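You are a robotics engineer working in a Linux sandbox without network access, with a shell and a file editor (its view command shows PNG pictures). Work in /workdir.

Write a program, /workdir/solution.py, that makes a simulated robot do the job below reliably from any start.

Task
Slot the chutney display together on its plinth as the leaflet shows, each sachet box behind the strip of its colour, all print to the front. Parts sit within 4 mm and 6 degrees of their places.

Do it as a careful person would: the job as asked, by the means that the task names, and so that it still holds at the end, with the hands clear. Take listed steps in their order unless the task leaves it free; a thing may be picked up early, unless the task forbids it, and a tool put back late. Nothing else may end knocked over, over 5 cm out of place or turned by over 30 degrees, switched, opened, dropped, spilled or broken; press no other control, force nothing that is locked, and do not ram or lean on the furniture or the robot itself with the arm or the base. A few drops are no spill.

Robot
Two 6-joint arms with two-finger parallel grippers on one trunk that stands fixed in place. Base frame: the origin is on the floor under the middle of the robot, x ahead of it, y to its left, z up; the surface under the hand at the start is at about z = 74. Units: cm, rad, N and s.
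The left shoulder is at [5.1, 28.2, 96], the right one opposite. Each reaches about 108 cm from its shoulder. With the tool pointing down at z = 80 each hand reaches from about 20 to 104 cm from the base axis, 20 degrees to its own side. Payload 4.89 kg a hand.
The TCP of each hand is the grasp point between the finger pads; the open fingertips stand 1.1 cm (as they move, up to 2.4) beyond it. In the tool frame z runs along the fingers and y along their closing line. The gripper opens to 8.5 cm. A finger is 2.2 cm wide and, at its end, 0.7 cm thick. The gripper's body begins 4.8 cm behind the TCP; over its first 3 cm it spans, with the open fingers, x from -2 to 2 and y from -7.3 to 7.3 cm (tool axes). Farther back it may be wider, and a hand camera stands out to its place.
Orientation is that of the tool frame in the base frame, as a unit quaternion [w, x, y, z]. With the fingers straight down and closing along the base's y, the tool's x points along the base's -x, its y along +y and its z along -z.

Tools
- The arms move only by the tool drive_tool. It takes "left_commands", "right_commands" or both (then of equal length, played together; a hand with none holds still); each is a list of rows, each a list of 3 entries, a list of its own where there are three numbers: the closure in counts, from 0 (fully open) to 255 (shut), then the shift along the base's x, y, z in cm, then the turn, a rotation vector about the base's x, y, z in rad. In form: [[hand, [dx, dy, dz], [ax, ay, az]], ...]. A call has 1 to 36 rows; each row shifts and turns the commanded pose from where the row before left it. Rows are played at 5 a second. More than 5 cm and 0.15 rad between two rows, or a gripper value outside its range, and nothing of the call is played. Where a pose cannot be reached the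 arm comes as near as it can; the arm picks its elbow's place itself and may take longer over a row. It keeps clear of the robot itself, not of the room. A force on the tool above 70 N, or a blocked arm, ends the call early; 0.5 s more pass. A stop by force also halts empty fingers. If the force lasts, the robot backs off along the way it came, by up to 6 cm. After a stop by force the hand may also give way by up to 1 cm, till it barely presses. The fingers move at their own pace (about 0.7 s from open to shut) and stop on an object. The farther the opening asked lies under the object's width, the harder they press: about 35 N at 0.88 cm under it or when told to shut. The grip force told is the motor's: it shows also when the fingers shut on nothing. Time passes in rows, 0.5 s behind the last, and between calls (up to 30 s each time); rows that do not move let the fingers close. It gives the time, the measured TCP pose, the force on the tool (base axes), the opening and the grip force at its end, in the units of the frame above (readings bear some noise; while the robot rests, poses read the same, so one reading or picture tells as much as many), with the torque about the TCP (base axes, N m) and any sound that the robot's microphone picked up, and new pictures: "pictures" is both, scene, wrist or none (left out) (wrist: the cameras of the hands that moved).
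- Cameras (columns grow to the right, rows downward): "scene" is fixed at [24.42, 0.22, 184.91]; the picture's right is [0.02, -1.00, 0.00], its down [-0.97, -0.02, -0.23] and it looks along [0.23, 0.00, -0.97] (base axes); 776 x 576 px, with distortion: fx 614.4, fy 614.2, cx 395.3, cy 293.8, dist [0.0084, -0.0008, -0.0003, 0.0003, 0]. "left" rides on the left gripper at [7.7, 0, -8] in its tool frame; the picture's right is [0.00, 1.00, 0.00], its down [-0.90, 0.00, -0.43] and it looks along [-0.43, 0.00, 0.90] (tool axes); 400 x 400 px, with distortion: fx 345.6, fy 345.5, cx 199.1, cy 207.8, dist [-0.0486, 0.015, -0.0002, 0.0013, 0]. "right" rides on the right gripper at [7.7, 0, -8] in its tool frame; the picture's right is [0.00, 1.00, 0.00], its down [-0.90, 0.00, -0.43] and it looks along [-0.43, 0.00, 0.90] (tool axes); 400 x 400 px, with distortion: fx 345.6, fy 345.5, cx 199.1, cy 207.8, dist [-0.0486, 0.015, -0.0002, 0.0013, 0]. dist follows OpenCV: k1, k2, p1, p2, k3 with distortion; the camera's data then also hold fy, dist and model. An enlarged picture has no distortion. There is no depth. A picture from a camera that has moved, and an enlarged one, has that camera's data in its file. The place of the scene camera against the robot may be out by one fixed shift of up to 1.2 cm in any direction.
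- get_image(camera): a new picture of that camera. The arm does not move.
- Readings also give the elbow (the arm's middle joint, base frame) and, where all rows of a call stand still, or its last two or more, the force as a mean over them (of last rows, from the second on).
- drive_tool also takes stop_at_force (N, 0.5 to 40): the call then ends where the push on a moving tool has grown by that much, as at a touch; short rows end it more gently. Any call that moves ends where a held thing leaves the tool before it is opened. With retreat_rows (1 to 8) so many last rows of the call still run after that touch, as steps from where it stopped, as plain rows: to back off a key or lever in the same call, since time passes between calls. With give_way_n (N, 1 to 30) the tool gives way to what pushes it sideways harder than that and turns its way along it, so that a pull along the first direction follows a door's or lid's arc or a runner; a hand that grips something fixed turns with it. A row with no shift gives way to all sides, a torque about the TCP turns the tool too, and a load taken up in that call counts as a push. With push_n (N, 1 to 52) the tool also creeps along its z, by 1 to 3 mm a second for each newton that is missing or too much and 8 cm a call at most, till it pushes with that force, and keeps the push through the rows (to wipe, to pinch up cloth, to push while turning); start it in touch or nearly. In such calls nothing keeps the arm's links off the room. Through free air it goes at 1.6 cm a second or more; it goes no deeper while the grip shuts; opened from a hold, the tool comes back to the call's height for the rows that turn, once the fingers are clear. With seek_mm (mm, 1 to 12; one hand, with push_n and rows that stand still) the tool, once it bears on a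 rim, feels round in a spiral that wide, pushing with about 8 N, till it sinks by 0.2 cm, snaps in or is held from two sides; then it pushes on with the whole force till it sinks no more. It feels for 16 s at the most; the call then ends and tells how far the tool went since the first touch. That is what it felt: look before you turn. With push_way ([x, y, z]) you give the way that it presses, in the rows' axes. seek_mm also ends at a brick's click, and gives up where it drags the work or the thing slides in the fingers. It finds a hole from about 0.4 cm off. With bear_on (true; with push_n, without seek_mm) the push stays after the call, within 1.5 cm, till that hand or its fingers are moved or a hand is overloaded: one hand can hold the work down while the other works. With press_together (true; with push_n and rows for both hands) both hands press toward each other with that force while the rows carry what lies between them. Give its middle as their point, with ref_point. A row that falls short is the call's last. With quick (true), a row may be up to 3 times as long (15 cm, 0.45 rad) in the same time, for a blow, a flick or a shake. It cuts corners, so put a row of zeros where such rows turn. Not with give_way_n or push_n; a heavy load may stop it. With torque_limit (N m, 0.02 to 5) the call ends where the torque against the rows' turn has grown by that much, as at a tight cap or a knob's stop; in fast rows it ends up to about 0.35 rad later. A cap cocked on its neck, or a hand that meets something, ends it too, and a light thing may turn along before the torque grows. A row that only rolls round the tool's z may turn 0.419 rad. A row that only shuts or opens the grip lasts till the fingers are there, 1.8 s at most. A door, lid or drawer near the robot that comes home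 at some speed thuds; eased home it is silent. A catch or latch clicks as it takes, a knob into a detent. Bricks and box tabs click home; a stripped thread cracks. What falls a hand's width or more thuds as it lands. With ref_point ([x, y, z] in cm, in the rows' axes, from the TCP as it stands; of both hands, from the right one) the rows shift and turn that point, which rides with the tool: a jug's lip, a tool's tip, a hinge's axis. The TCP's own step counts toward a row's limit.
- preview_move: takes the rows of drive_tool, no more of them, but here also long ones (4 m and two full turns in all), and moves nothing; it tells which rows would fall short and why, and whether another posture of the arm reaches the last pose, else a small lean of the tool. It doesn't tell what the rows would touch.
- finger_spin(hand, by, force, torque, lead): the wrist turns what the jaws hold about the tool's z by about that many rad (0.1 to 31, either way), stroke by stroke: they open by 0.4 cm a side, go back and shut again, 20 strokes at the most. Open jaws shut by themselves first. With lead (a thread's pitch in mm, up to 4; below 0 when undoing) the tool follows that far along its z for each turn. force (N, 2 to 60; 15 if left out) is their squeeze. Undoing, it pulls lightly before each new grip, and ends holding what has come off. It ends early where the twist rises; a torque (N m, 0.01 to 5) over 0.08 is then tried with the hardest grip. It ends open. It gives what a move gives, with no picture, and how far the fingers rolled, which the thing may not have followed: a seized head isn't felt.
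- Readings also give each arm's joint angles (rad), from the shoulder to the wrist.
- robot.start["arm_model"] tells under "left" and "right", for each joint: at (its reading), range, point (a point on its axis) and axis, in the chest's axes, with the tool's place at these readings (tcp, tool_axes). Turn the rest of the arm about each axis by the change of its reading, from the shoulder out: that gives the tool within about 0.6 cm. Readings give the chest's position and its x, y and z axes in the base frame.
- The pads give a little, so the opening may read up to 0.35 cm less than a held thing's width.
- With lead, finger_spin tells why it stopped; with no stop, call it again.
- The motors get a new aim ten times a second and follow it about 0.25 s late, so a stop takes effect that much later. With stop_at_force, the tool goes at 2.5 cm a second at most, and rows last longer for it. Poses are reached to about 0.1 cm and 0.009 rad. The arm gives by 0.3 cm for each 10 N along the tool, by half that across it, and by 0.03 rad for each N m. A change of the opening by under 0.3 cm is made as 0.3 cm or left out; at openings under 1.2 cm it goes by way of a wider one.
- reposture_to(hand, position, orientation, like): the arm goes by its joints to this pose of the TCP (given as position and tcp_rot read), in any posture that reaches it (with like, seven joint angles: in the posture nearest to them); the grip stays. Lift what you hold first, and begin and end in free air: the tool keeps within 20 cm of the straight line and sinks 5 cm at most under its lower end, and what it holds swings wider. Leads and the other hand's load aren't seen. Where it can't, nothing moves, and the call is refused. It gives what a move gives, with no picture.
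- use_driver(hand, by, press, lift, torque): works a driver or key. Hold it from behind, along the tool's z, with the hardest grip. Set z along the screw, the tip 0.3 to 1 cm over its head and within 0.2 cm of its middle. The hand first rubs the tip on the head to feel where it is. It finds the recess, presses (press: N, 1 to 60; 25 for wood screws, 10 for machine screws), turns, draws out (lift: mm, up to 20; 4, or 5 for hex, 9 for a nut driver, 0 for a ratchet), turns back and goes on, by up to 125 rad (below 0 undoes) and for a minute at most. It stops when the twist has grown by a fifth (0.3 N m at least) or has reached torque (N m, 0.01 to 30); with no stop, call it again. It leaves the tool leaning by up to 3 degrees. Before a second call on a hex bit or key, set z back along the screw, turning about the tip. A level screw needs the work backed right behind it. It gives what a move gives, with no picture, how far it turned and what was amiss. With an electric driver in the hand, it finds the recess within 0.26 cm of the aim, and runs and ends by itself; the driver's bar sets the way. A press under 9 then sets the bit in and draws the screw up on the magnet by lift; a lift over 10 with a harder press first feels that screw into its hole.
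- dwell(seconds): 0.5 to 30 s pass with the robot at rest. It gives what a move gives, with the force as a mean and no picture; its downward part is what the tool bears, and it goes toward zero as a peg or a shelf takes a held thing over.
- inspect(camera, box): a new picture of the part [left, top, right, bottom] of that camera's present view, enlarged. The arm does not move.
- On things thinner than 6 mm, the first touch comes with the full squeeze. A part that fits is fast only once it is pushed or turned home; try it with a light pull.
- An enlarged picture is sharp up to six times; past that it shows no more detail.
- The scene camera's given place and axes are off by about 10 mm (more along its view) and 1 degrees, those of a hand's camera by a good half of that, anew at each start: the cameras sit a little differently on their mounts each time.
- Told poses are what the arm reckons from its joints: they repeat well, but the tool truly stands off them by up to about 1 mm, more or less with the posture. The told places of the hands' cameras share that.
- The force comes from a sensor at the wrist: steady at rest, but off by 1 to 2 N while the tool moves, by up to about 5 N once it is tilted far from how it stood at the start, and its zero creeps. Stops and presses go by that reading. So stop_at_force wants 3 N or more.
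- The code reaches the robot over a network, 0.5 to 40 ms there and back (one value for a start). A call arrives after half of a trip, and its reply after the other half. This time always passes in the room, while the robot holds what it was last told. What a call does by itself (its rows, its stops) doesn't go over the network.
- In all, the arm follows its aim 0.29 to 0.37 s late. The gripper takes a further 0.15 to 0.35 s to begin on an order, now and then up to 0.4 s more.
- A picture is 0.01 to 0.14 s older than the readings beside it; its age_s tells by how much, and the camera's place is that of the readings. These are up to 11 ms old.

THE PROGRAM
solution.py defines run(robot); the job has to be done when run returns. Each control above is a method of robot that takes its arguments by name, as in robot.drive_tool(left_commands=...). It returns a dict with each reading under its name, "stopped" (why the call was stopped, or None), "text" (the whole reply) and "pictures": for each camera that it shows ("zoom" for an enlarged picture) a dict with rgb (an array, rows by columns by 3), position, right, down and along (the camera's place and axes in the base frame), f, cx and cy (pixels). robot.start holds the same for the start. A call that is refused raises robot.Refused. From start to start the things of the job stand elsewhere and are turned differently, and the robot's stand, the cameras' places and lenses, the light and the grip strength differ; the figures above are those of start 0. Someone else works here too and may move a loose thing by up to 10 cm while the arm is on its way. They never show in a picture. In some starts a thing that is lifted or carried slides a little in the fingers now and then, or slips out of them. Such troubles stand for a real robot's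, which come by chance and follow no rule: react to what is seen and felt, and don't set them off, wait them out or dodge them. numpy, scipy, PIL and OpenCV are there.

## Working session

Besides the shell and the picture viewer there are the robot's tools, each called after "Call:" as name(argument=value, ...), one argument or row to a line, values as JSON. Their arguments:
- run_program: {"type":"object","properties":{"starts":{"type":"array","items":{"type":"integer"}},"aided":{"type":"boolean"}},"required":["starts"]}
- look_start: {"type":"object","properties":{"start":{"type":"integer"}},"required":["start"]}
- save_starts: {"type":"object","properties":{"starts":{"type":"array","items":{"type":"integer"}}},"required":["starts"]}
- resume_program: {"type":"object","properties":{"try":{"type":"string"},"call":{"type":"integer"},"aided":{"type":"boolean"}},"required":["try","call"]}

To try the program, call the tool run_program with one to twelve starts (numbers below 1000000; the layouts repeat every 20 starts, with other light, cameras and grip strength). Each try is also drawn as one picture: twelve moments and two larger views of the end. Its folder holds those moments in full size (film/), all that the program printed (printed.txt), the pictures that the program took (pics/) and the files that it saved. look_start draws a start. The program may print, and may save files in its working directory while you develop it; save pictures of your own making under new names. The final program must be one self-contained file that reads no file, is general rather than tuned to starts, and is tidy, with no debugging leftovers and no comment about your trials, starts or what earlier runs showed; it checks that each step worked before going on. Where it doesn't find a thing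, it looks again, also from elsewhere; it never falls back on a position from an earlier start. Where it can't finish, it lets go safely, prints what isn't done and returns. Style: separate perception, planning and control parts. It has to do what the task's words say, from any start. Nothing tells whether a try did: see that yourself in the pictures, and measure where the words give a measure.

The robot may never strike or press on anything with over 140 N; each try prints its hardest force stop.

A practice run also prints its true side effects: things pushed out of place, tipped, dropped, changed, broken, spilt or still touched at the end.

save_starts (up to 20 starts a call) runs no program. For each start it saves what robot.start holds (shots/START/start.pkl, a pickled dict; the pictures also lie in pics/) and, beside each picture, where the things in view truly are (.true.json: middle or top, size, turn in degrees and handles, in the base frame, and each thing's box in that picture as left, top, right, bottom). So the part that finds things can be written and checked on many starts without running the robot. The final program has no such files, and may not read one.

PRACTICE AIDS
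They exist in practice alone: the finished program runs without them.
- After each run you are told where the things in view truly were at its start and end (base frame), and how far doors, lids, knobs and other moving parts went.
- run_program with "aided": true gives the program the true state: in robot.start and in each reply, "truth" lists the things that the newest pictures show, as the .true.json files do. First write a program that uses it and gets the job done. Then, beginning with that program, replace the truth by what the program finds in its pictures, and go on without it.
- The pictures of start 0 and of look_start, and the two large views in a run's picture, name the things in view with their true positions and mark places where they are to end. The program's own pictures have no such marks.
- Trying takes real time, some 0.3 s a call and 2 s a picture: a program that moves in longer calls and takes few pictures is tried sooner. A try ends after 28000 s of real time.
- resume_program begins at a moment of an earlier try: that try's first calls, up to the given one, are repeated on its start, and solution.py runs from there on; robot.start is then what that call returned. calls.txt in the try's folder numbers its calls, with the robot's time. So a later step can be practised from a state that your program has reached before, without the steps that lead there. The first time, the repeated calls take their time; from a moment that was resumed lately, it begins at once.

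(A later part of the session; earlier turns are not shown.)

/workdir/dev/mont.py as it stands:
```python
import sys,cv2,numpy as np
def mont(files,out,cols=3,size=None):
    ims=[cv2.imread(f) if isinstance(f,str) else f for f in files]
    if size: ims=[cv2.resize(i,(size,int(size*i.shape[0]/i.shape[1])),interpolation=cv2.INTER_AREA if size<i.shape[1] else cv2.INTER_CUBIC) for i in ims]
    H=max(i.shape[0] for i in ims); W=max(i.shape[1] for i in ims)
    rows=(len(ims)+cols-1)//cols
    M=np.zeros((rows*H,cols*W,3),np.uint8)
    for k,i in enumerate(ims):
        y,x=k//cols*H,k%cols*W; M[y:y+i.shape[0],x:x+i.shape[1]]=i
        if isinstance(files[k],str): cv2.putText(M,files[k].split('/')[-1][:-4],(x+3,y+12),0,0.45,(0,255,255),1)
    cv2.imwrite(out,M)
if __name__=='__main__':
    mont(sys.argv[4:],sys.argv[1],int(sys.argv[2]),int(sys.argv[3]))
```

View /tmp/a.png

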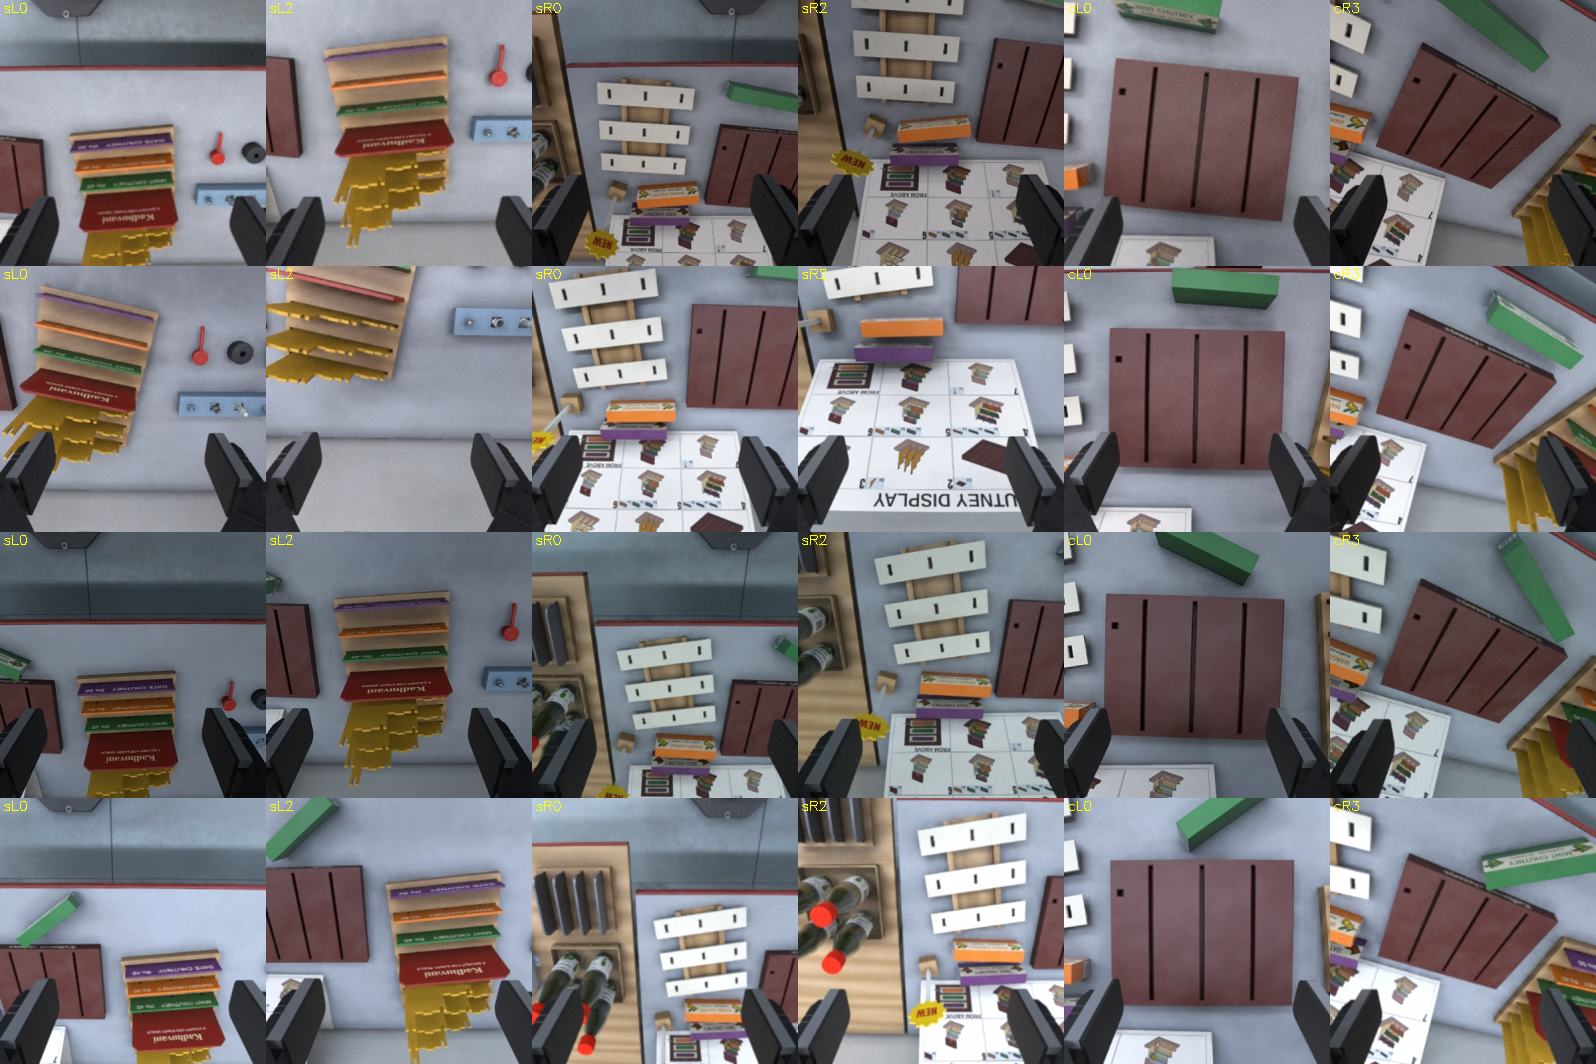

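```bash
mkdir -p /workdir/src; cd /workdir; cat > src/00_head.py <<'EOF'
"""Slots the chutney display together on its plinth.

The file has these parts:
  geometry    rigid transforms and extruded solids
  kit         the shapes of the parts, and their places as the leaflet shows them
  perception  finding parts in the hand cameras' pictures and fitting their edges
  planning    grasps, viewpoints and routes
  control     the two arms
  job         the leaflet's steps, each of them checked

Lengths are in cm, angles in rad and forces in N. A pose is a 4 x 4 matrix.
"""
import itertools

import cv2
import numpy as np
from scipy.spatial.transform import Rotation
EOF
cat > src/10_geometry.py <<'EOF'


# ======================================================================================
# Geometry
# ======================================================================================

UP = np.array([0.0, 0.0, 1.0])


def unit(vector):
    return np.asarray(vector, float) / np.linalg.norm(vector)


def wrap(angle):
    return (angle + np.pi) % (2 * np.pi) - np.pi


def pose(position=(0, 0, 0), turn=(0, 0, 0)):
    """The pose with this position and this rotation vector."""
    T = np.eye(4)
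    T[:3, :3] = Rotation.from_rotvec(turn).as_matrix()
    T[:3, 3] = position
    return T


def pose_from_axes(position, x, y, z):
    T = np.eye(4)
    T[:3] = np.column_stack([x, y, z, position])
    return T


def upright(x, y, z, yaw=0.0):
    return pose((x, y, z), (0, 0, yaw))


def inverse(T):
    inv = np.eye(4)
    inv[:3, :3] = T[:3, :3].T
    inv[:3, 3] = -T[:3, :3].T @ T[:3, 3]
    return inv


def apply(T, points):
    return np.asarray(points, float) @ T[:3, :3].T + T[:3, 3]


def turn_of(T):
    return Rotation.from_matrix(T[:3, :3]).as_rotvec()


def yaw_of(T):
    return np.arctan2(T[1, 0], T[0, 0])


def shifted(T, shift):
    """The pose moved along the base's axes."""
    return pose(shift) @ T


def raised(T, height):
    return shifted(T, height * UP)


def difference(A, B):
    """Shift and turn that lead from pose A to pose B, in A's axes."""
    D = inverse(A) @ B
    return np.r_[D[:3, 3], turn_of(D)]


def rectangle(a0, a1, b0, b1):
    return [(a0, b0), (a1, b0), (a1, b1), (a0, b1)]


class Prism:
    """A flat outline with holes, extruded along one axis from low to high.

    The outline's two coordinates are the other two axes, in their order.
    """

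    CELL = 0.04

    def __init__(self, outline, axis, low, high, holes=()):
        self.axis, self.low, self.high = axis, low, high
        self.plane = [k for k in range(3) if k != axis]
        self.rings = [self._wound(outline, 1)] + [self._wound(hole, -1) for hole in holes]
        self.origin = self.rings[0].min(0)
        self.lower = self._lift(self.origin, low)
        self.upper = self._lift(self.rings[0].max(0), high)
        cells = [np.round((ring - self.origin) / self.CELL).astype(np.int32) for ring in self.rings]
        mask = np.zeros(cells[0].max(0)[::-1] + 1, np.uint8)
        cv2.fillPoly(mask, cells, 1)
        self.mask = cv2.erode(mask, np.ones((5, 5), np.uint8), borderValue=0).astype(bool)

    @staticmethod
    def _wound(ring, sense):
        ring = np.array(ring, float)
        area = cv2.contourArea(ring.astype(np.float32), oriented=True)
        return ring if area * sense > 0 else ring[::-1]

    def _lift(self, flat, level):
        point = np.zeros(3)
        point[self.plane] = flat
        point[self.axis] = level
        return point

    def edges(self):
        """Yields each edge's two ends and the outward normals of the faces that meet there."""
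        cap = self._lift((0, 0), 1)
        for ring in self.rings:
            sides = np.roll(ring, -1, axis=0) - ring
            normals = [self._lift(unit((b, -a)), 0) for a, b in sides]
            for k, (corner, side) in enumerate(zip(ring, sides)):
                for level, normal in ((self.low, -cap), (self.high, cap)):
                    yield self._lift(corner, level), self._lift(corner + side, level), normal, normals[k]
                yield self._lift(corner, self.low), self._lift(corner, self.high), normals[k - 1], normals[k]

    def hides(self, points, eye):
        """For each point, whether the solid lies between it and the eye."""
        rays = eye - points
        rays[np.abs(rays) < 1e-9] = 1e-9
        t0 = (self.lower + self.CELL - points) / rays
        t1 = (self.upper - self.CELL - points) / rays
        enter = np.maximum(np.minimum(t0, t1).max(1), 0)
        leave = np.minimum(np.maximum(t0, t1).min(1), 1)
        hidden = leave > enter
        if hidden.any():
            t = enter[hidden, None] + (leave - enter)[hidden, None] * np.linspace(0, 1, 24)
            along = points[hidden, None] + t[..., None] * rays[hidden, None]
            cells = np.round((along[..., self.plane] - self.origin) / self.CELL).astype(int)
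            hidden[hidden] = self.mask[cells[..., 1], cells[..., 0]].any(1)
        return hidden


class Shape:
    """Prisms, with points strung along their edges; marks are further edges on their faces."""

    def __init__(self, prisms, spacing=0.5, marks=()):
        self.prisms = prisms
        self.lower = np.min([prism.lower for prism in prisms], axis=0)
        self.upper = np.max([prism.upper for prism in prisms], axis=0)
        self.centre = (self.lower + self.upper) / 2
        self.corners = np.array(list(itertools.product(*zip(self.lower, self.upper))))
        rows = []
        for a, b, first, second in itertools.chain(marks, *(prism.edges() for prism in prisms)):
            length = np.linalg.norm(b - a)
            if length > 0.3:
                count = max(1, round(length / spacing))
                for k in range(count):
                    rows.append((a + (b - a) * (k + 0.5) / count, (b - a) / length, first, second))
        self.points, self.tangents, self.first, self.second = np.array(rows).transpose(1, 0, 2)

    def hides(self, points, eye):
        return np.any([prism.hides(points, eye) for prism in self.prisms], axis=0)


def block(x, y, z):
    """A cuboid, given by its ranges along the three axes."""
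    return Prism(rectangle(*x, *y), 2, *z)
EOF
cat > src/20_kit.py <<'EOF'


# ======================================================================================
# The kit
# ======================================================================================
# A part's frame has its origin in the middle of its foot, x along its length and z up.
# Print faces -y. So in the plinth's frame x runs to the onlooker's right and y to the back.

BOARD = 0.5                      # thickness of ribs, treads, strips and header
PLINTH_TOP = 2.5
GROOVE_FLOOR = 0.5
RIB_PLACES = (-7.5, 0.0, 7.5)    # along the plinth's x
STEP_FRONTS = (-9.9, -3.9, 2.1)  # along a rib
STEP_HEIGHTS = (5.9, 10.4, 14.9)
NOTCH_BEHIND, NOTCH_DEPTH = 0.9, 1.5
TAB_BEHIND = 3.6
POST_MIDDLE, POST_TOP, POST_NOTCH_DEPTH = 9.0, 18.9, 2.0
SLOT_DEPTH = 2.0
FLAG_HOLE = (12.0, -6.3)


def notch(middle, level, depth):
    """A stretch of outline with a notch whose mouth is chamfered; depth is signed."""
    half, bevel = 0.3, 0.12
    inner = level + np.sign(depth) * bevel
    return [(middle - half - bevel, level), (middle - half, inner), (middle - half, level + depth),
            (middle + half, level + depth), (middle + half, inner), (middle + half + bevel, level)]


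def rib_shape():
    outline = [(9.9, 0), (-9.9, 0)]
    for front, height in zip(STEP_FRONTS, STEP_HEIGHTS):
        tab = front + TAB_BEHIND
        outline += [(front, height)] + notch(front + NOTCH_BEHIND, height, -NOTCH_DEPTH)
        outline += [(tab - 0.9, height), (tab - 0.9, height + 0.35), (tab - 0.75, height + 0.5),
                    (tab + 0.75, height + 0.5), (tab + 0.9, height + 0.35), (tab + 0.9, height),
                    (front + 6, height)]
    outline += [(8.1, POST_TOP)] + notch(POST_MIDDLE, POST_TOP, -POST_NOTCH_DEPTH) + [(9.9, POST_TOP)]
    return Shape([Prism(outline, 1, -BOARD / 2, BOARD / 2)])


def slotted_shape(height, corner=0.0):
    outline = [(-10.5, 0)] + [p for x in RIB_PLACES for p in notch(x, 0, SLOT_DEPTH)] + [(10.5, 0)]
    if corner:
        outline += [(10.5, height - corner), (10.5 - corner, height),
                    (corner - 10.5, height), (-10.5, height - corner)]
    else:
        outline += [(10.5, height), (-10.5, height)]
    return Shape([Prism(outline, 1, -BOARD / 2, BOARD / 2)])


def tread_shape():
    holes = [rectangle(x - 0.33, x + 0.33, -0.98, 0.98) for x in RIB_PLACES]
    return Shape([Prism(rectangle(-10, 10, -2.3, 2.3), 2, 0, BOARD, holes)])


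def plinth_shape():
    x, y = FLAG_HOLE
    mouths = [rectangle(g - 0.36, g + 0.36, -10.0, 10.0) for g in RIB_PLACES]
    mouths.append(rectangle(x - 0.52, x + 0.52, y - 0.52, y + 0.52))
    level = PLINTH_TOP - 0.03
    marks = [(np.r_[ring[k - 1], level], np.r_[ring[k], level], UP, UP) for ring in mouths for k in range(4)]
    return Shape([block((-13.5, 13.5), (-10.8, 10.8), (0, PLINTH_TOP))], spacing=0.7, marks=marks)


def flag_shape():
    angles = np.arange(24) * np.pi / 12
    radii = np.where(np.arange(24) % 2, 2.7, 3.4)
    star = np.column_stack([radii * np.sin(angles), 18.0 + radii * np.cos(angles)])
    return Shape([Prism(star, 1, -0.7, -0.4), block((-0.4, 0.4), (-0.4, 0.4), (0, 18.5))])


PLINTH = plinth_shape()
RIB = rib_shape()
TREAD = tread_shape()
STRIP = slotted_shape(6.0)
HEADER = slotted_shape(13.0, corner=1.5)
BOX = Shape([block((-7.5, 7.5), (-1.4, 1.4), (0, 5.6))])
FLAG = flag_shape()
EOF
cat > src/30_perception.py <<'EOF'


# ======================================================================================
# Perception
# ======================================================================================

class Joint:
    """One link in a chain of poses. With a spread (3 shifts, 3 turns) a fit may change it."""

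    def __init__(self, T, spread=None):
        self.T, self.prior = T.copy(), T.copy()
        self.spread = None if spread is None else np.maximum(np.array(spread, float), 1e-5)


def chain_pose(chain):
    T = np.eye(4)
    for joint in chain:
        T = T @ joint.T
    return T


class Body:
    """A shape of one colour at the end of a chain of poses."""

    def __init__(self, shape, colour, *chain):
        self.shape, self.colour, self.chain = shape, colour, chain

    @property
    def pose(self):
        return chain_pose(self.chain)


class View:
    """A picture of a hand camera. Its chain is the told pose and the error of the mount."""

    def __init__(self, picture, mount, screens=(), tint=(1, 1, 1)):
        self.focal = np.array([picture["f"], picture.get("fy", picture["f"])])
        self.middle = np.array([picture["cx"], picture["cy"]])
        self.distortion = np.array(picture.get("dist", np.zeros(5)), float)
        told = pose_from_axes(*(picture[key] for key in ("position", "right", "down", "along")))
        self.chain = (Joint(pose(told[:3, 3], turn_of(told))), mount)
        self.screens = list(screens)
        self.image = cv2.GaussianBlur(picture["rgb"].astype(np.float32), (0, 0), 0.6) / np.float32(tint)
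        self.size = np.array(self.image.shape[1::-1])
        self._cache = {}

    @property
    def pose(self):
        return chain_pose(self.chain)

    def project(self, points):
        """Pixels of points in the base frame; those far out of view land outside the picture."""
        local = apply(inverse(self.pose), points)
        flat = np.clip(local[..., :2] / np.maximum(local[..., 2:], 0.1), -1.2, 1.2)
        x, y = flat[..., 0], flat[..., 1]
        k1, k2, p1, p2, k3 = self.distortion
        r2 = x * x + y * y
        gain = 1 + r2 * (k1 + r2 * (k2 + r2 * k3))
        bent = np.stack([x * gain + 2 * p1 * x * y + p2 * (r2 + 2 * x * x),
                         y * gain + 2 * p2 * x * y + p1 * (r2 + 2 * y * y)], axis=-1)
        return self.middle + self.focal * bent

    def frames(self, pixels, margin=3):
        return np.all((pixels > margin) & (pixels < self.size - 1 - margin), axis=-1)

    def sees(self, points, bodies=()):
        """Which points are in the picture with neither a gripper nor one of the bodies before them."""
        seen = self.frames(self.project(points))
        for body in list(bodies) + self.screens:
            if seen.any():
                back = inverse(body.pose)
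                seen[seen] = ~body.shape.hides(apply(back, points[seen]), apply(back, self.pose[:3, 3]))
        return seen

    def likeness(self, colour):
        """How well each pixel fits the colour, from 0 to 1."""
        if colour not in self._cache:
            self._cache[colour] = colour_likeness(self.image, colour)
        return self._cache[colour]


def colour_likeness(image, colour):
    return np.ones(image.shape[:2], np.float32)


def sample(image, pixels):
    """The image's values at an array (rows, columns, 2) of pixels."""
    pixels = pixels.astype(np.float32)
    return cv2.remap(image, pixels[..., 0], pixels[..., 1], cv2.INTER_CUBIC, borderMode=cv2.BORDER_REPLICATE)


class Matches:
    """A body's visible edge points in one view, each paired with an edge found in the picture."""

    STEP = 0.5

    def __init__(self, view, body, scene, reach):
        self.view, self.body = view, body
        shape, T = body.shape, body.pose
        points = apply(T, shape.points)
        to_eye = apply(inverse(T), view.pose[:3, 3]) - shape.points
        to_eye /= np.linalg.norm(to_eye, axis=1, keepdims=True)
        facing = np.column_stack([(normal * to_eye).sum(1) for normal in (shape.first, shape.second)])
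        keep = (facing.max(1) > 0) & (np.abs((shape.tangents * to_eye).sum(1)) < 0.96)
        # A crease beside a face seen edge-on cannot be told from the outline next to it.
        sliver = 1.5 * np.linalg.norm(points - view.pose[:3, 3], axis=1) / view.focal[0] / BOARD
        keep &= (facing.min(1) <= 0) | (facing.min(1) > sliver)
        keep[keep] = view.sees(points[keep], [body] + [other for other in scene if other is not body])
        self.count = int(keep.sum())
        self.local = shape.points[keep]
        self.found = np.zeros(self.count, bool)
        self.pixels = view.project(points[keep])
        along = view.project(apply(T, self.local + 0.05 * shape.tangents[keep])) - self.pixels
        along /= np.maximum(np.linalg.norm(along, axis=1, keepdims=True), 1e-9)
        self.normals = along[:, ::-1] * (1, -1)
        if self.count:
            self._find_edges(along, reach)

    def _find_edges(self, along, reach):
        offsets = np.arange(-reach - 1.5, reach + 1.6, self.STEP)
        line = self.pixels[:, None] + offsets[:, None] * self.normals[:, None]
        profile = np.mean([sample(self.view.image, line + k * along[:, None]) for k in (-1.2, 0, 1.2)], axis=0)
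        slope = np.linalg.norm(profile[:, 4:] - profile[:, :-4], axis=2)
        slope /= profile.mean(axis=(1, 2))[:, None] + 30
        likeness = self.view.likeness(self.body.colour)
        beside = np.max([sample(likeness, line[:, 3:-3] + k * self.normals[:, None]) for k in (-2, 2)], axis=0)
        before, peak, after = slope[:, :-2], slope[:, 1:-1], slope[:, 2:]
        offsets = offsets[3:-3]
        merit = np.where((peak >= before) & (peak > after) & (peak > MIN_CONTRAST) & (beside > 0.2),
                         peak / (peak + 0.2) * np.exp(-(offsets / reach) ** 2), 0)
        best = merit.argmax(1)
        at = np.arange(self.count), best
        self.found = merit[at] > 0
        bend = np.minimum(before[at] - 2 * peak[at] + after[at], -1e-9)
        offset = offsets[best] + self.STEP * np.clip((before[at] - after[at]) / (2 * bend), -0.5, 0.5)
        self.pixels = self.pixels + offset[:, None] * self.normals
        self.trust = np.where(self.found, peak[at] / (peak[at] + 0.1), 0)

    def misfit(self, points=None):
        """How many pixels each edge point lies off its edge."""
        points = apply(self.body.pose, self.local) if points is None else points
        return ((self.view.project(points) - self.pixels) * self.normals).sum(1)

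    @property
    def hits(self):
        return int((self.found & (np.abs(self.misfit()) < 1.0)).sum())

    def equations(self, columns, scale):
        """Normal equations for the free joints, with outliers weighed down."""
        points = apply(self.body.pose, self.local)
        misfit = self.misfit(points)
        slope = np.column_stack([(self.misfit(points + 0.01 * e) - misfit) / 0.01 for e in np.eye(3)])
        J = np.zeros((self.count, 6 * len(columns)))
        for chain, sign in ((self.body.chain, 1), (self.view.chain, -1)):
            for k, joint in enumerate(chain):
                if joint in columns:
                    F = chain_pose(chain[:k + 1])
                    turning = np.cross(points - F[:3, 3], slope)
                    J[:, columns[joint]] += sign * np.hstack([slope @ F[:3, :3], turning @ F[:3, :3]])
        weight = self.trust / (1 + (misfit / scale) ** 2) ** 2 / PIXEL_NOISE ** 2
        return J.T @ (J * weight[:, None]), J.T @ (misfit * weight)


MIN_CONTRAST = 0.06
PIXEL_NOISE = 0.8


def fit(views, bodies, scene=(), reaches=(4, 3, 2, 2)):
    """Moves all free joints so that the bodies' edges lie on those in the views.

    The scene holds further bodies that may hide them. Returns the last matches.
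    """
    chains = [thing.chain for thing in list(views) + list(bodies)]
    free = dict.fromkeys(joint for chain in chains for joint in chain if joint.spread is not None)
    columns = {joint: slice(6 * k, 6 * k + 6) for k, joint in enumerate(free)}
    scene = list(dict.fromkeys(list(bodies) + list(scene)))
    for reach in reaches:
        matches = [Matches(view, body, scene, reach) for view in views for body in bodies]
        for _ in range(3):
            H = np.diag(np.concatenate([joint.spread ** -2 for joint in free]))
            g = H @ np.concatenate([difference(joint.prior, joint.T) for joint in free])
            for match in matches:
                if match.count:
                    dH, dg = match.equations(columns, 0.6 * reach)
                    H, g = H + dH, g + dg
            step = -np.linalg.solve(H, g)
            for joint, column in columns.items():
                joint.T = joint.T @ pose(*step[column].reshape(2, 3))
    return matches


def support(matches, body):
    """The share of the body's visible edge points that lie on edges, and their number."""
    own = [match for match in matches if match.body is body]
    hits = sum(match.hits for match in own)
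    return hits / max(1, sum(match.count for match in own)), hits
EOF
cat > build.sh <<'EOF'
#!/bin/bash
cd /workdir; cat src/[0-9]*.py > ${1:-dev/sol.py}
EOF
chmod +x build.sh; ./build.sh
cat > dev/util.py <<'EOF'
import sys,pickle,json,glob,time; sys.path.insert(0,'/workdir/dev')
import numpy as np, cv2
np.set_printoptions(precision=2,suppress=True,linewidth=170)
import sol
from sol import *
from mont import mont
D2R=np.pi/180
def load(f): return pickle.load(open(f,'rb'))
def toolpose(p,h):
    pos,q,_=p[h+'_pose']; return pose(pos,Rotation.from_quat([q[1],q[2],q[3],q[0]]).as_rotvec())
def overlay(view,matches,s=2):
    im=np.clip(view.image*min(2.0,120/view.image.mean()),0,255).astype(np.uint8)[:,:,::-1]
    im=cv2.resize(im,None,fx=s,fy=s,interpolation=cv2.INTER_CUBIC)
    for m in matches:
        if m.view is not view or not m.count: continue
        px=view.project(apply(m.body.pose,m.local)); ok=m.found&(abs(m.misfit())<1)
        for p,o in zip(px,ok):
            c=tuple(np.round(((p+0.5)*s-0.5)*4).astype(int)); cv2.circle(im,c,4 if s>1 else 2,(0,255,0) if o else (0,0,255),-1,cv2.LINE_AA,2)
    return im
def rectify(view,T,axes,ur,vr,level,s=100,lines=None):
    u=np.arange(ur[0],ur[1],1/s); v=np.arange(vr[1],vr[0],-1/s)
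    P=np.zeros((len(v),len(u),3)); P[...,axes[0]]=u[None]; P[...,axes[1]]=v[:,None]; P[...,3-sum(axes)]=level
    im=sample(view.image,view.project(apply(T,P))); im=np.clip(im*min(2.5,130/im.mean()),0,255).astype(np.uint8)[:,:,::-1].copy()
    for a in np.arange(np.ceil(ur[0]*2)/2,ur[1],0.5):
        for b in np.arange(np.ceil(vr[0]*2)/2,vr[1],0.5): cv2.circle(im,(int(round((a-ur[0])*s)),int(round((vr[1]-b)*s))),1,(255,255,0),-1)
        if a%1==0: cv2.putText(im,'%d'%a,(int((a-ur[0])*s)-5,24),0,0.4,(255,255,0))
    for b in np.arange(np.ceil(vr[0]),vr[1]): cv2.putText(im,'%d'%b,(2,int((vr[1]-b)*s)+4),0,0.4,(255,255,0))
    for ring in lines or []:
        q=np.c_[(ring[:,0]-ur[0])*s,(vr[1]-ring[:,1])*s]; cv2.polylines(im,[np.round(q*4).astype(np.int32)],True,(0,0,255),1,cv2.LINE_AA,2)
    return im
EOF
cat > dev/geo1.py <<'EOF'
from util import *
M=Joint(np.eye(4))
def V(f): return View(load(f),M)
out=[]
def go(run,names,shape,T,rects,level=-0.25,axes=(0,2),prism=0):
    vs=[V(f'/workdir/runs/{run}/{n}.pkl') for n in names]
    b=Body(shape,None,Joint(T,[2,2,2,.1,.1,.1]))
    m=fit(vs[:1],[b],reaches=(14,12,8,6,4,3,2,2))
    m=fit(vs,[b],reaches=(6,4,3,2,2))
    print(names[0],[ (x.hits,x.count) for x in m],difference(T,b.pose))
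    out.append(cv2.resize(overlay(vs[0],m),(520,520)))
    for k,ur,vr in rects: out.append(rectify(vs[k],b.pose,axes,ur,vr,level,s=520/(ur[1]-ur[0]),lines=shape.prisms[prism].rings))
go('004_start0',['rib_z','rib_0','rib_1','rib_3','rib_4','rib_5'],RIB,upright(53.8,8,92.1),[(1,(-10.3,-3.7),(1.5,8.1)),(2,(-4.3,2.3),(6,12.6)),(3,(4,10.6),(13,19.6)),(4,(-10.3,-6.3),(-1,3))])
go('005_start0',['strip_z','strip_0','strip_1','strip_2'],STRIP,upright(54,8,98.6),[(1,(-11,-6),(-1,4))])
go('005_start0',['head_z','head_0','head_1','head_2','head_3'],HEADER,upright(54,8,97.1),[(1,(-11,-6),(-1,4))])
mont(out,'/tmp/a.png',3)
EOF
cd dev; time python3 geo1.py
```

```text
rib_z [(198, 215), (48, 61), (29, 46), (52, 57), (35, 36), (20, 23)] [-0.3  -2.05  0.09 -0.   -0.    0.01]
strip_z [(130, 145), (63, 68), (43, 55), (60, 62)] [-0.31 -1.97  0.05  0.01 -0.01  0.01]
head_z [(159, 164), (36, 38), (23, 23), (37, 37), (22, 22)] [-0.13 -2.09  0.05 -0.   -0.01  0.01]
real	0m0.845s
user	0m0.936s
sys	0m0.088s
```

View /tmp/a.png

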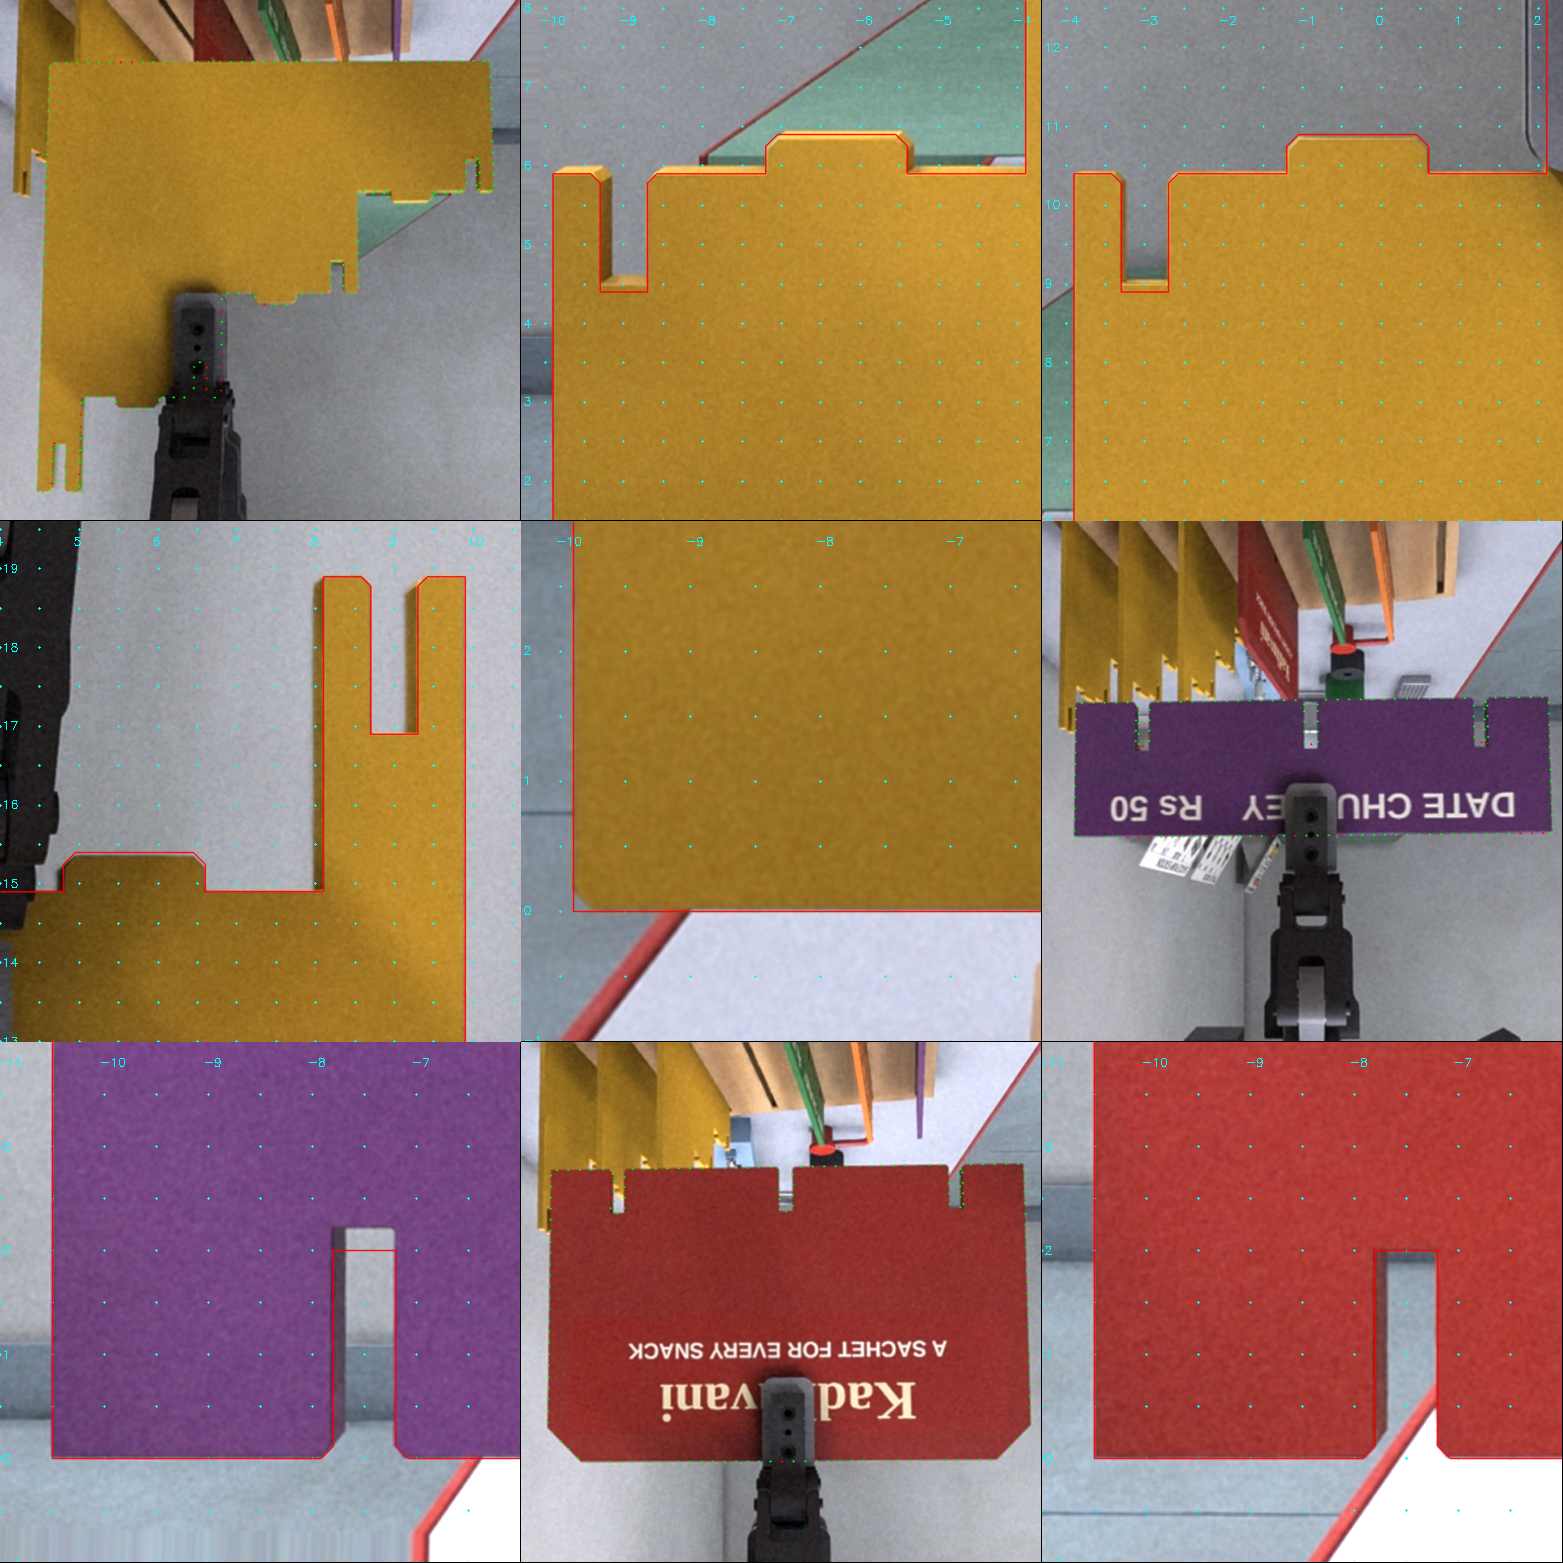

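```bash
cd /workdir; python3 - <<'EOF'
import re
s=open('src/20_kit.py').read()
s=s.replace("SLOT_DEPTH = 2.0\n","STRIP_SLOT, HEADER_SLOT = 2.2, 2.0\n").replace("def slotted_shape(height, corner=0.0)","def slotted_shape(height, slot, corner=0.0)").replace("notch(x, 0, SLOT_DEPTH)","notch(x, 0, slot)").replace("slotted_shape(6.0)","slotted_shape(6.0, STRIP_SLOT)").replace("slotted_shape(13.0, corner","slotted_shape(13.0, HEADER_SLOT, corner")
open('src/20_kit.py','w').write(s)
EOF
./build.sh; cat > dev/cal1.py <<'EOF'
from util import *
def cal(s,h,fs=1.0,slack=(0.04,0.0008)):
    d=f'/workdir/runs/006_start{s}/'; tr=[t for t in json.load(open(d+'truth.json')) if 'plinth' in t['name']][0]
    M=Joint(np.eye(4),[.8,.8,1.5,.02,.02,.02]); T=upright(*tr['centre'][:2],74,tr['yaw']*D2R)
    ps=[load(d+n+'.pkl') for n in [f's{h}1']+[f'c{h}{i}' for i in range(4)]]
    vs=[View(p,M) for p in ps]
    for v in vs: v.focal=v.focal*fs
    b=Body(PLINTH,None,Joint(T,[.1,.1,.01,1e-5,1e-5,.01]))
    fit(vs,[b],reaches=(20,16,12,8,6,4,3))
    b.chain[0].spread=np.array([2,2,2,.0005,.0005,.1])
    m=fit(vs,[b],reaches=(3,2))
    r0=np.concatenate([x.misfit()[x.found] for x in m])
    for v in vs: v.chain[0].spread=np.array([slack[0]]*3+[slack[1]]*3)
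    m=fit(vs,[b],reaches=(3,2,2))
    r=np.concatenate([x.misfit()[x.found] for x in m])
    dm=difference(np.eye(4),M.T); db=difference(T,b.pose)
    print(s,h,fs,'mount',dm[:3],dm[3:]/D2R,'plinth',db[:3],'%.2f'%(db[5]/D2R),'mad %.3f %.3f'%(np.median(abs(r0)),np.median(abs(r))),'%.2f'%support(m,b)[0])
    return vs,m,b,M
if __name__=='__main__':
    for fs in (0.98,0.99,1,1.01,1.02): cal(0,'R',fs)
    for s in range(12):
        for h in 'LR': cal(s,h)
EOF
cd dev; time python3 cal1.py
```

```text
0 R 0.98 mount [0.05 0.   2.83] [-0.16 -0.62  0.55] plinth [ 0.01  0.02 -0.06] -0.00 mad 0.313 0.241 0.99
0 R 0.99 mount [ 0.   -0.02  2.45] [-0.23 -0.56  0.51] plinth [ 0.02  0.04 -0.03] 0.04 mad 0.265 0.220 0.99
0 R 1 mount [-0.05 -0.05  2.07] [-0.31 -0.49  0.46] plinth [ 0.02  0.05 -0.01] 0.10 mad 0.237 0.208 0.99
0 R 1.01 mount [-0.1  -0.07  1.69] [-0.39 -0.42  0.41] plinth [0.03 0.07 0.02] 0.17 mad 0.235 0.215 0.99
0 R 1.02 mount [-0.15 -0.1   1.32] [-0.46 -0.35  0.35] plinth [0.03 0.09 0.04] 0.23 mad 0.270 0.236 0.99
0 L 1.0 mount [0.14 0.51 1.33] [0.69 0.07 0.48] plinth [ 0.07 -0.06 -0.1 ] 0.20 mad 0.220 0.199 0.99
0 R 1.0 mount [-0.05 -0.05  2.07] [-0.31 -0.49  0.46] plinth [ 0.02  0.05 -0.01] 0.10 mad 0.237 0.208 0.99
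1 L 1.0 mount [0.19 0.46 0.81] [-0.47 -0.61 -0.23] plinth [ 0.09  0.   -0.1 ] -0.47 mad 0.306 0.306 0.98
1 R 1.0 mount [ 0.19 -0.44 -1.07] [-0.34  0.18  0.89] plinth [0.11 0.05 0.03] -0.57 mad 0.219 0.181 0.99
2 L 1.0 mount [-0.52 -0.54  0.42] [-0.24  0.02  0.33] plinth [ 0.13  0.   -0.08] -0.03 mad 0.309 0.268 0.96
2 R 1.0 mount [-0.    0.34 -0.25] [-0.37 -0.65  0.43] plinth [ 0.07 -0.   -0.  ] -0.10 mad 0.228 0.202 0.99
3 L 1.0 mount [ 0.42 -0.56 -0.02] [-0.15 -0.14  0.5 ] plinth [ 0.06 -0.03 -0.06] 0.10 mad 0.240 0.234 0.99
3 R 1.0 mount [0.05 0.08 2.63] [ 0.03  0.41 -0.08] plinth [ 0.08 -0.03  0.01] -0.23 mad 0.191 0.179 0.99
4 L 1.0 mount [0.28 0.04 0.42] [-0.23  0.41 -0.4 ] plinth [ 0.02  0.01 -0.11] 0.23 mad 0.223 0.207 0.99
4 R 1.0 mount [-0.03  0.12  1.11] [ 0.21 -0.07  0.28] plinth [0.04 0.11 0.05] 0.16 mad 0.301 0.262 0.99
5 L 1.0 mount [0.2  0.35 0.32] [-0.48  0.36  0.02] plinth [ 0.11 -0.02 -0.11] 0.05 mad 0.201 0.192 0.98
5 R 1.0 mount [-0.74 -0.1  -1.33] [ 0.09  0.41 -0.28] plinth [ 0.02  0.02 -0.01] 0.11 mad 0.209 0.180 0.98
6 L 1.0 mount [ 0.2   0.68 -1.25] [-0.1  -0.21 -0.25] plinth [ 0.11 -0.01 -0.11] -0.17 mad 0.254 0.252 0.98
6 R 1.0 mount [ 0.35  0.44 -0.77] [-0.98 -0.44 -0.01] plinth [0.17 0.06 0.05] -0.25 mad 0.268 0.217 0.98
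7 L 1.0 mount [-0.   -0.12 -0.72] [0.03 0.29 0.1 ] plinth [ 0.1   0.14 -0.06] 0.01 mad 0.337 0.268 0.99
7 R 1.0 mount [ 0.08 -0.39 -0.35] [ 0.05  0.77 -0.44] plinth [ 0.11  0.07 -0.04] -0.08 mad 0.381 0.368 0.98
8 L 1.0 mount [ 0.48  0.24 -0.67] [-0.15  0.04  0.14] plinth [ 0.02  0.07 -0.1 ] -0.11 mad 0.184 0.174 0.99
8 R 1.0 mount [-0.69  0.01  0.44] [ 0.32 -0.49  0.09] plinth [-0.    0.07 -0.03] -0.33 mad 0.243 0.208 0.99
9 L 1.0 mount [-0.23  0.03 -1.05] [-0.22  0.1   0.18] plinth [-0.06 -0.05 -0.04] 0.41 mad 0.228 0.233 0.98
9 R 1.0 mount [ 0.71 -0.2  -0.34] [ 0.06 -0.28  0.48] plinth [ 0.   -0.02  0.04] 0.25 mad 0.186 0.154 0.99
10 L 1.0 mount [ 0.6   0.11 -1.32] [ 0.2  -0.97 -0.58] plinth [ 0.04  0.03 -0.06] 0.17 mad 0.296 0.259 0.98
10 R 1.0 mount [ 0.08 -0.67 -0.72] [-0.08 -0.37 -0.6 ] plinth [ 0.04 -0.01  0.04] 0.06 mad 0.246 0.194 0.99
11 L 1.0 mount [-0.48  0.04  0.28] [-0.62 -0.35 -0.37] plinth [-0.09 -0.06 -0.08] -0.32 mad 0.284 0.234 0.99
11 R 1.0 mount [ 0.14 -0.38 -0.61] [0.29 0.17 0.09] plinth [-0.03  0.06  0.03] -0.37 mad 0.352 0.297 0.97
real	0m7.441s
user	0m7.559s
sys	0m0.076s
```

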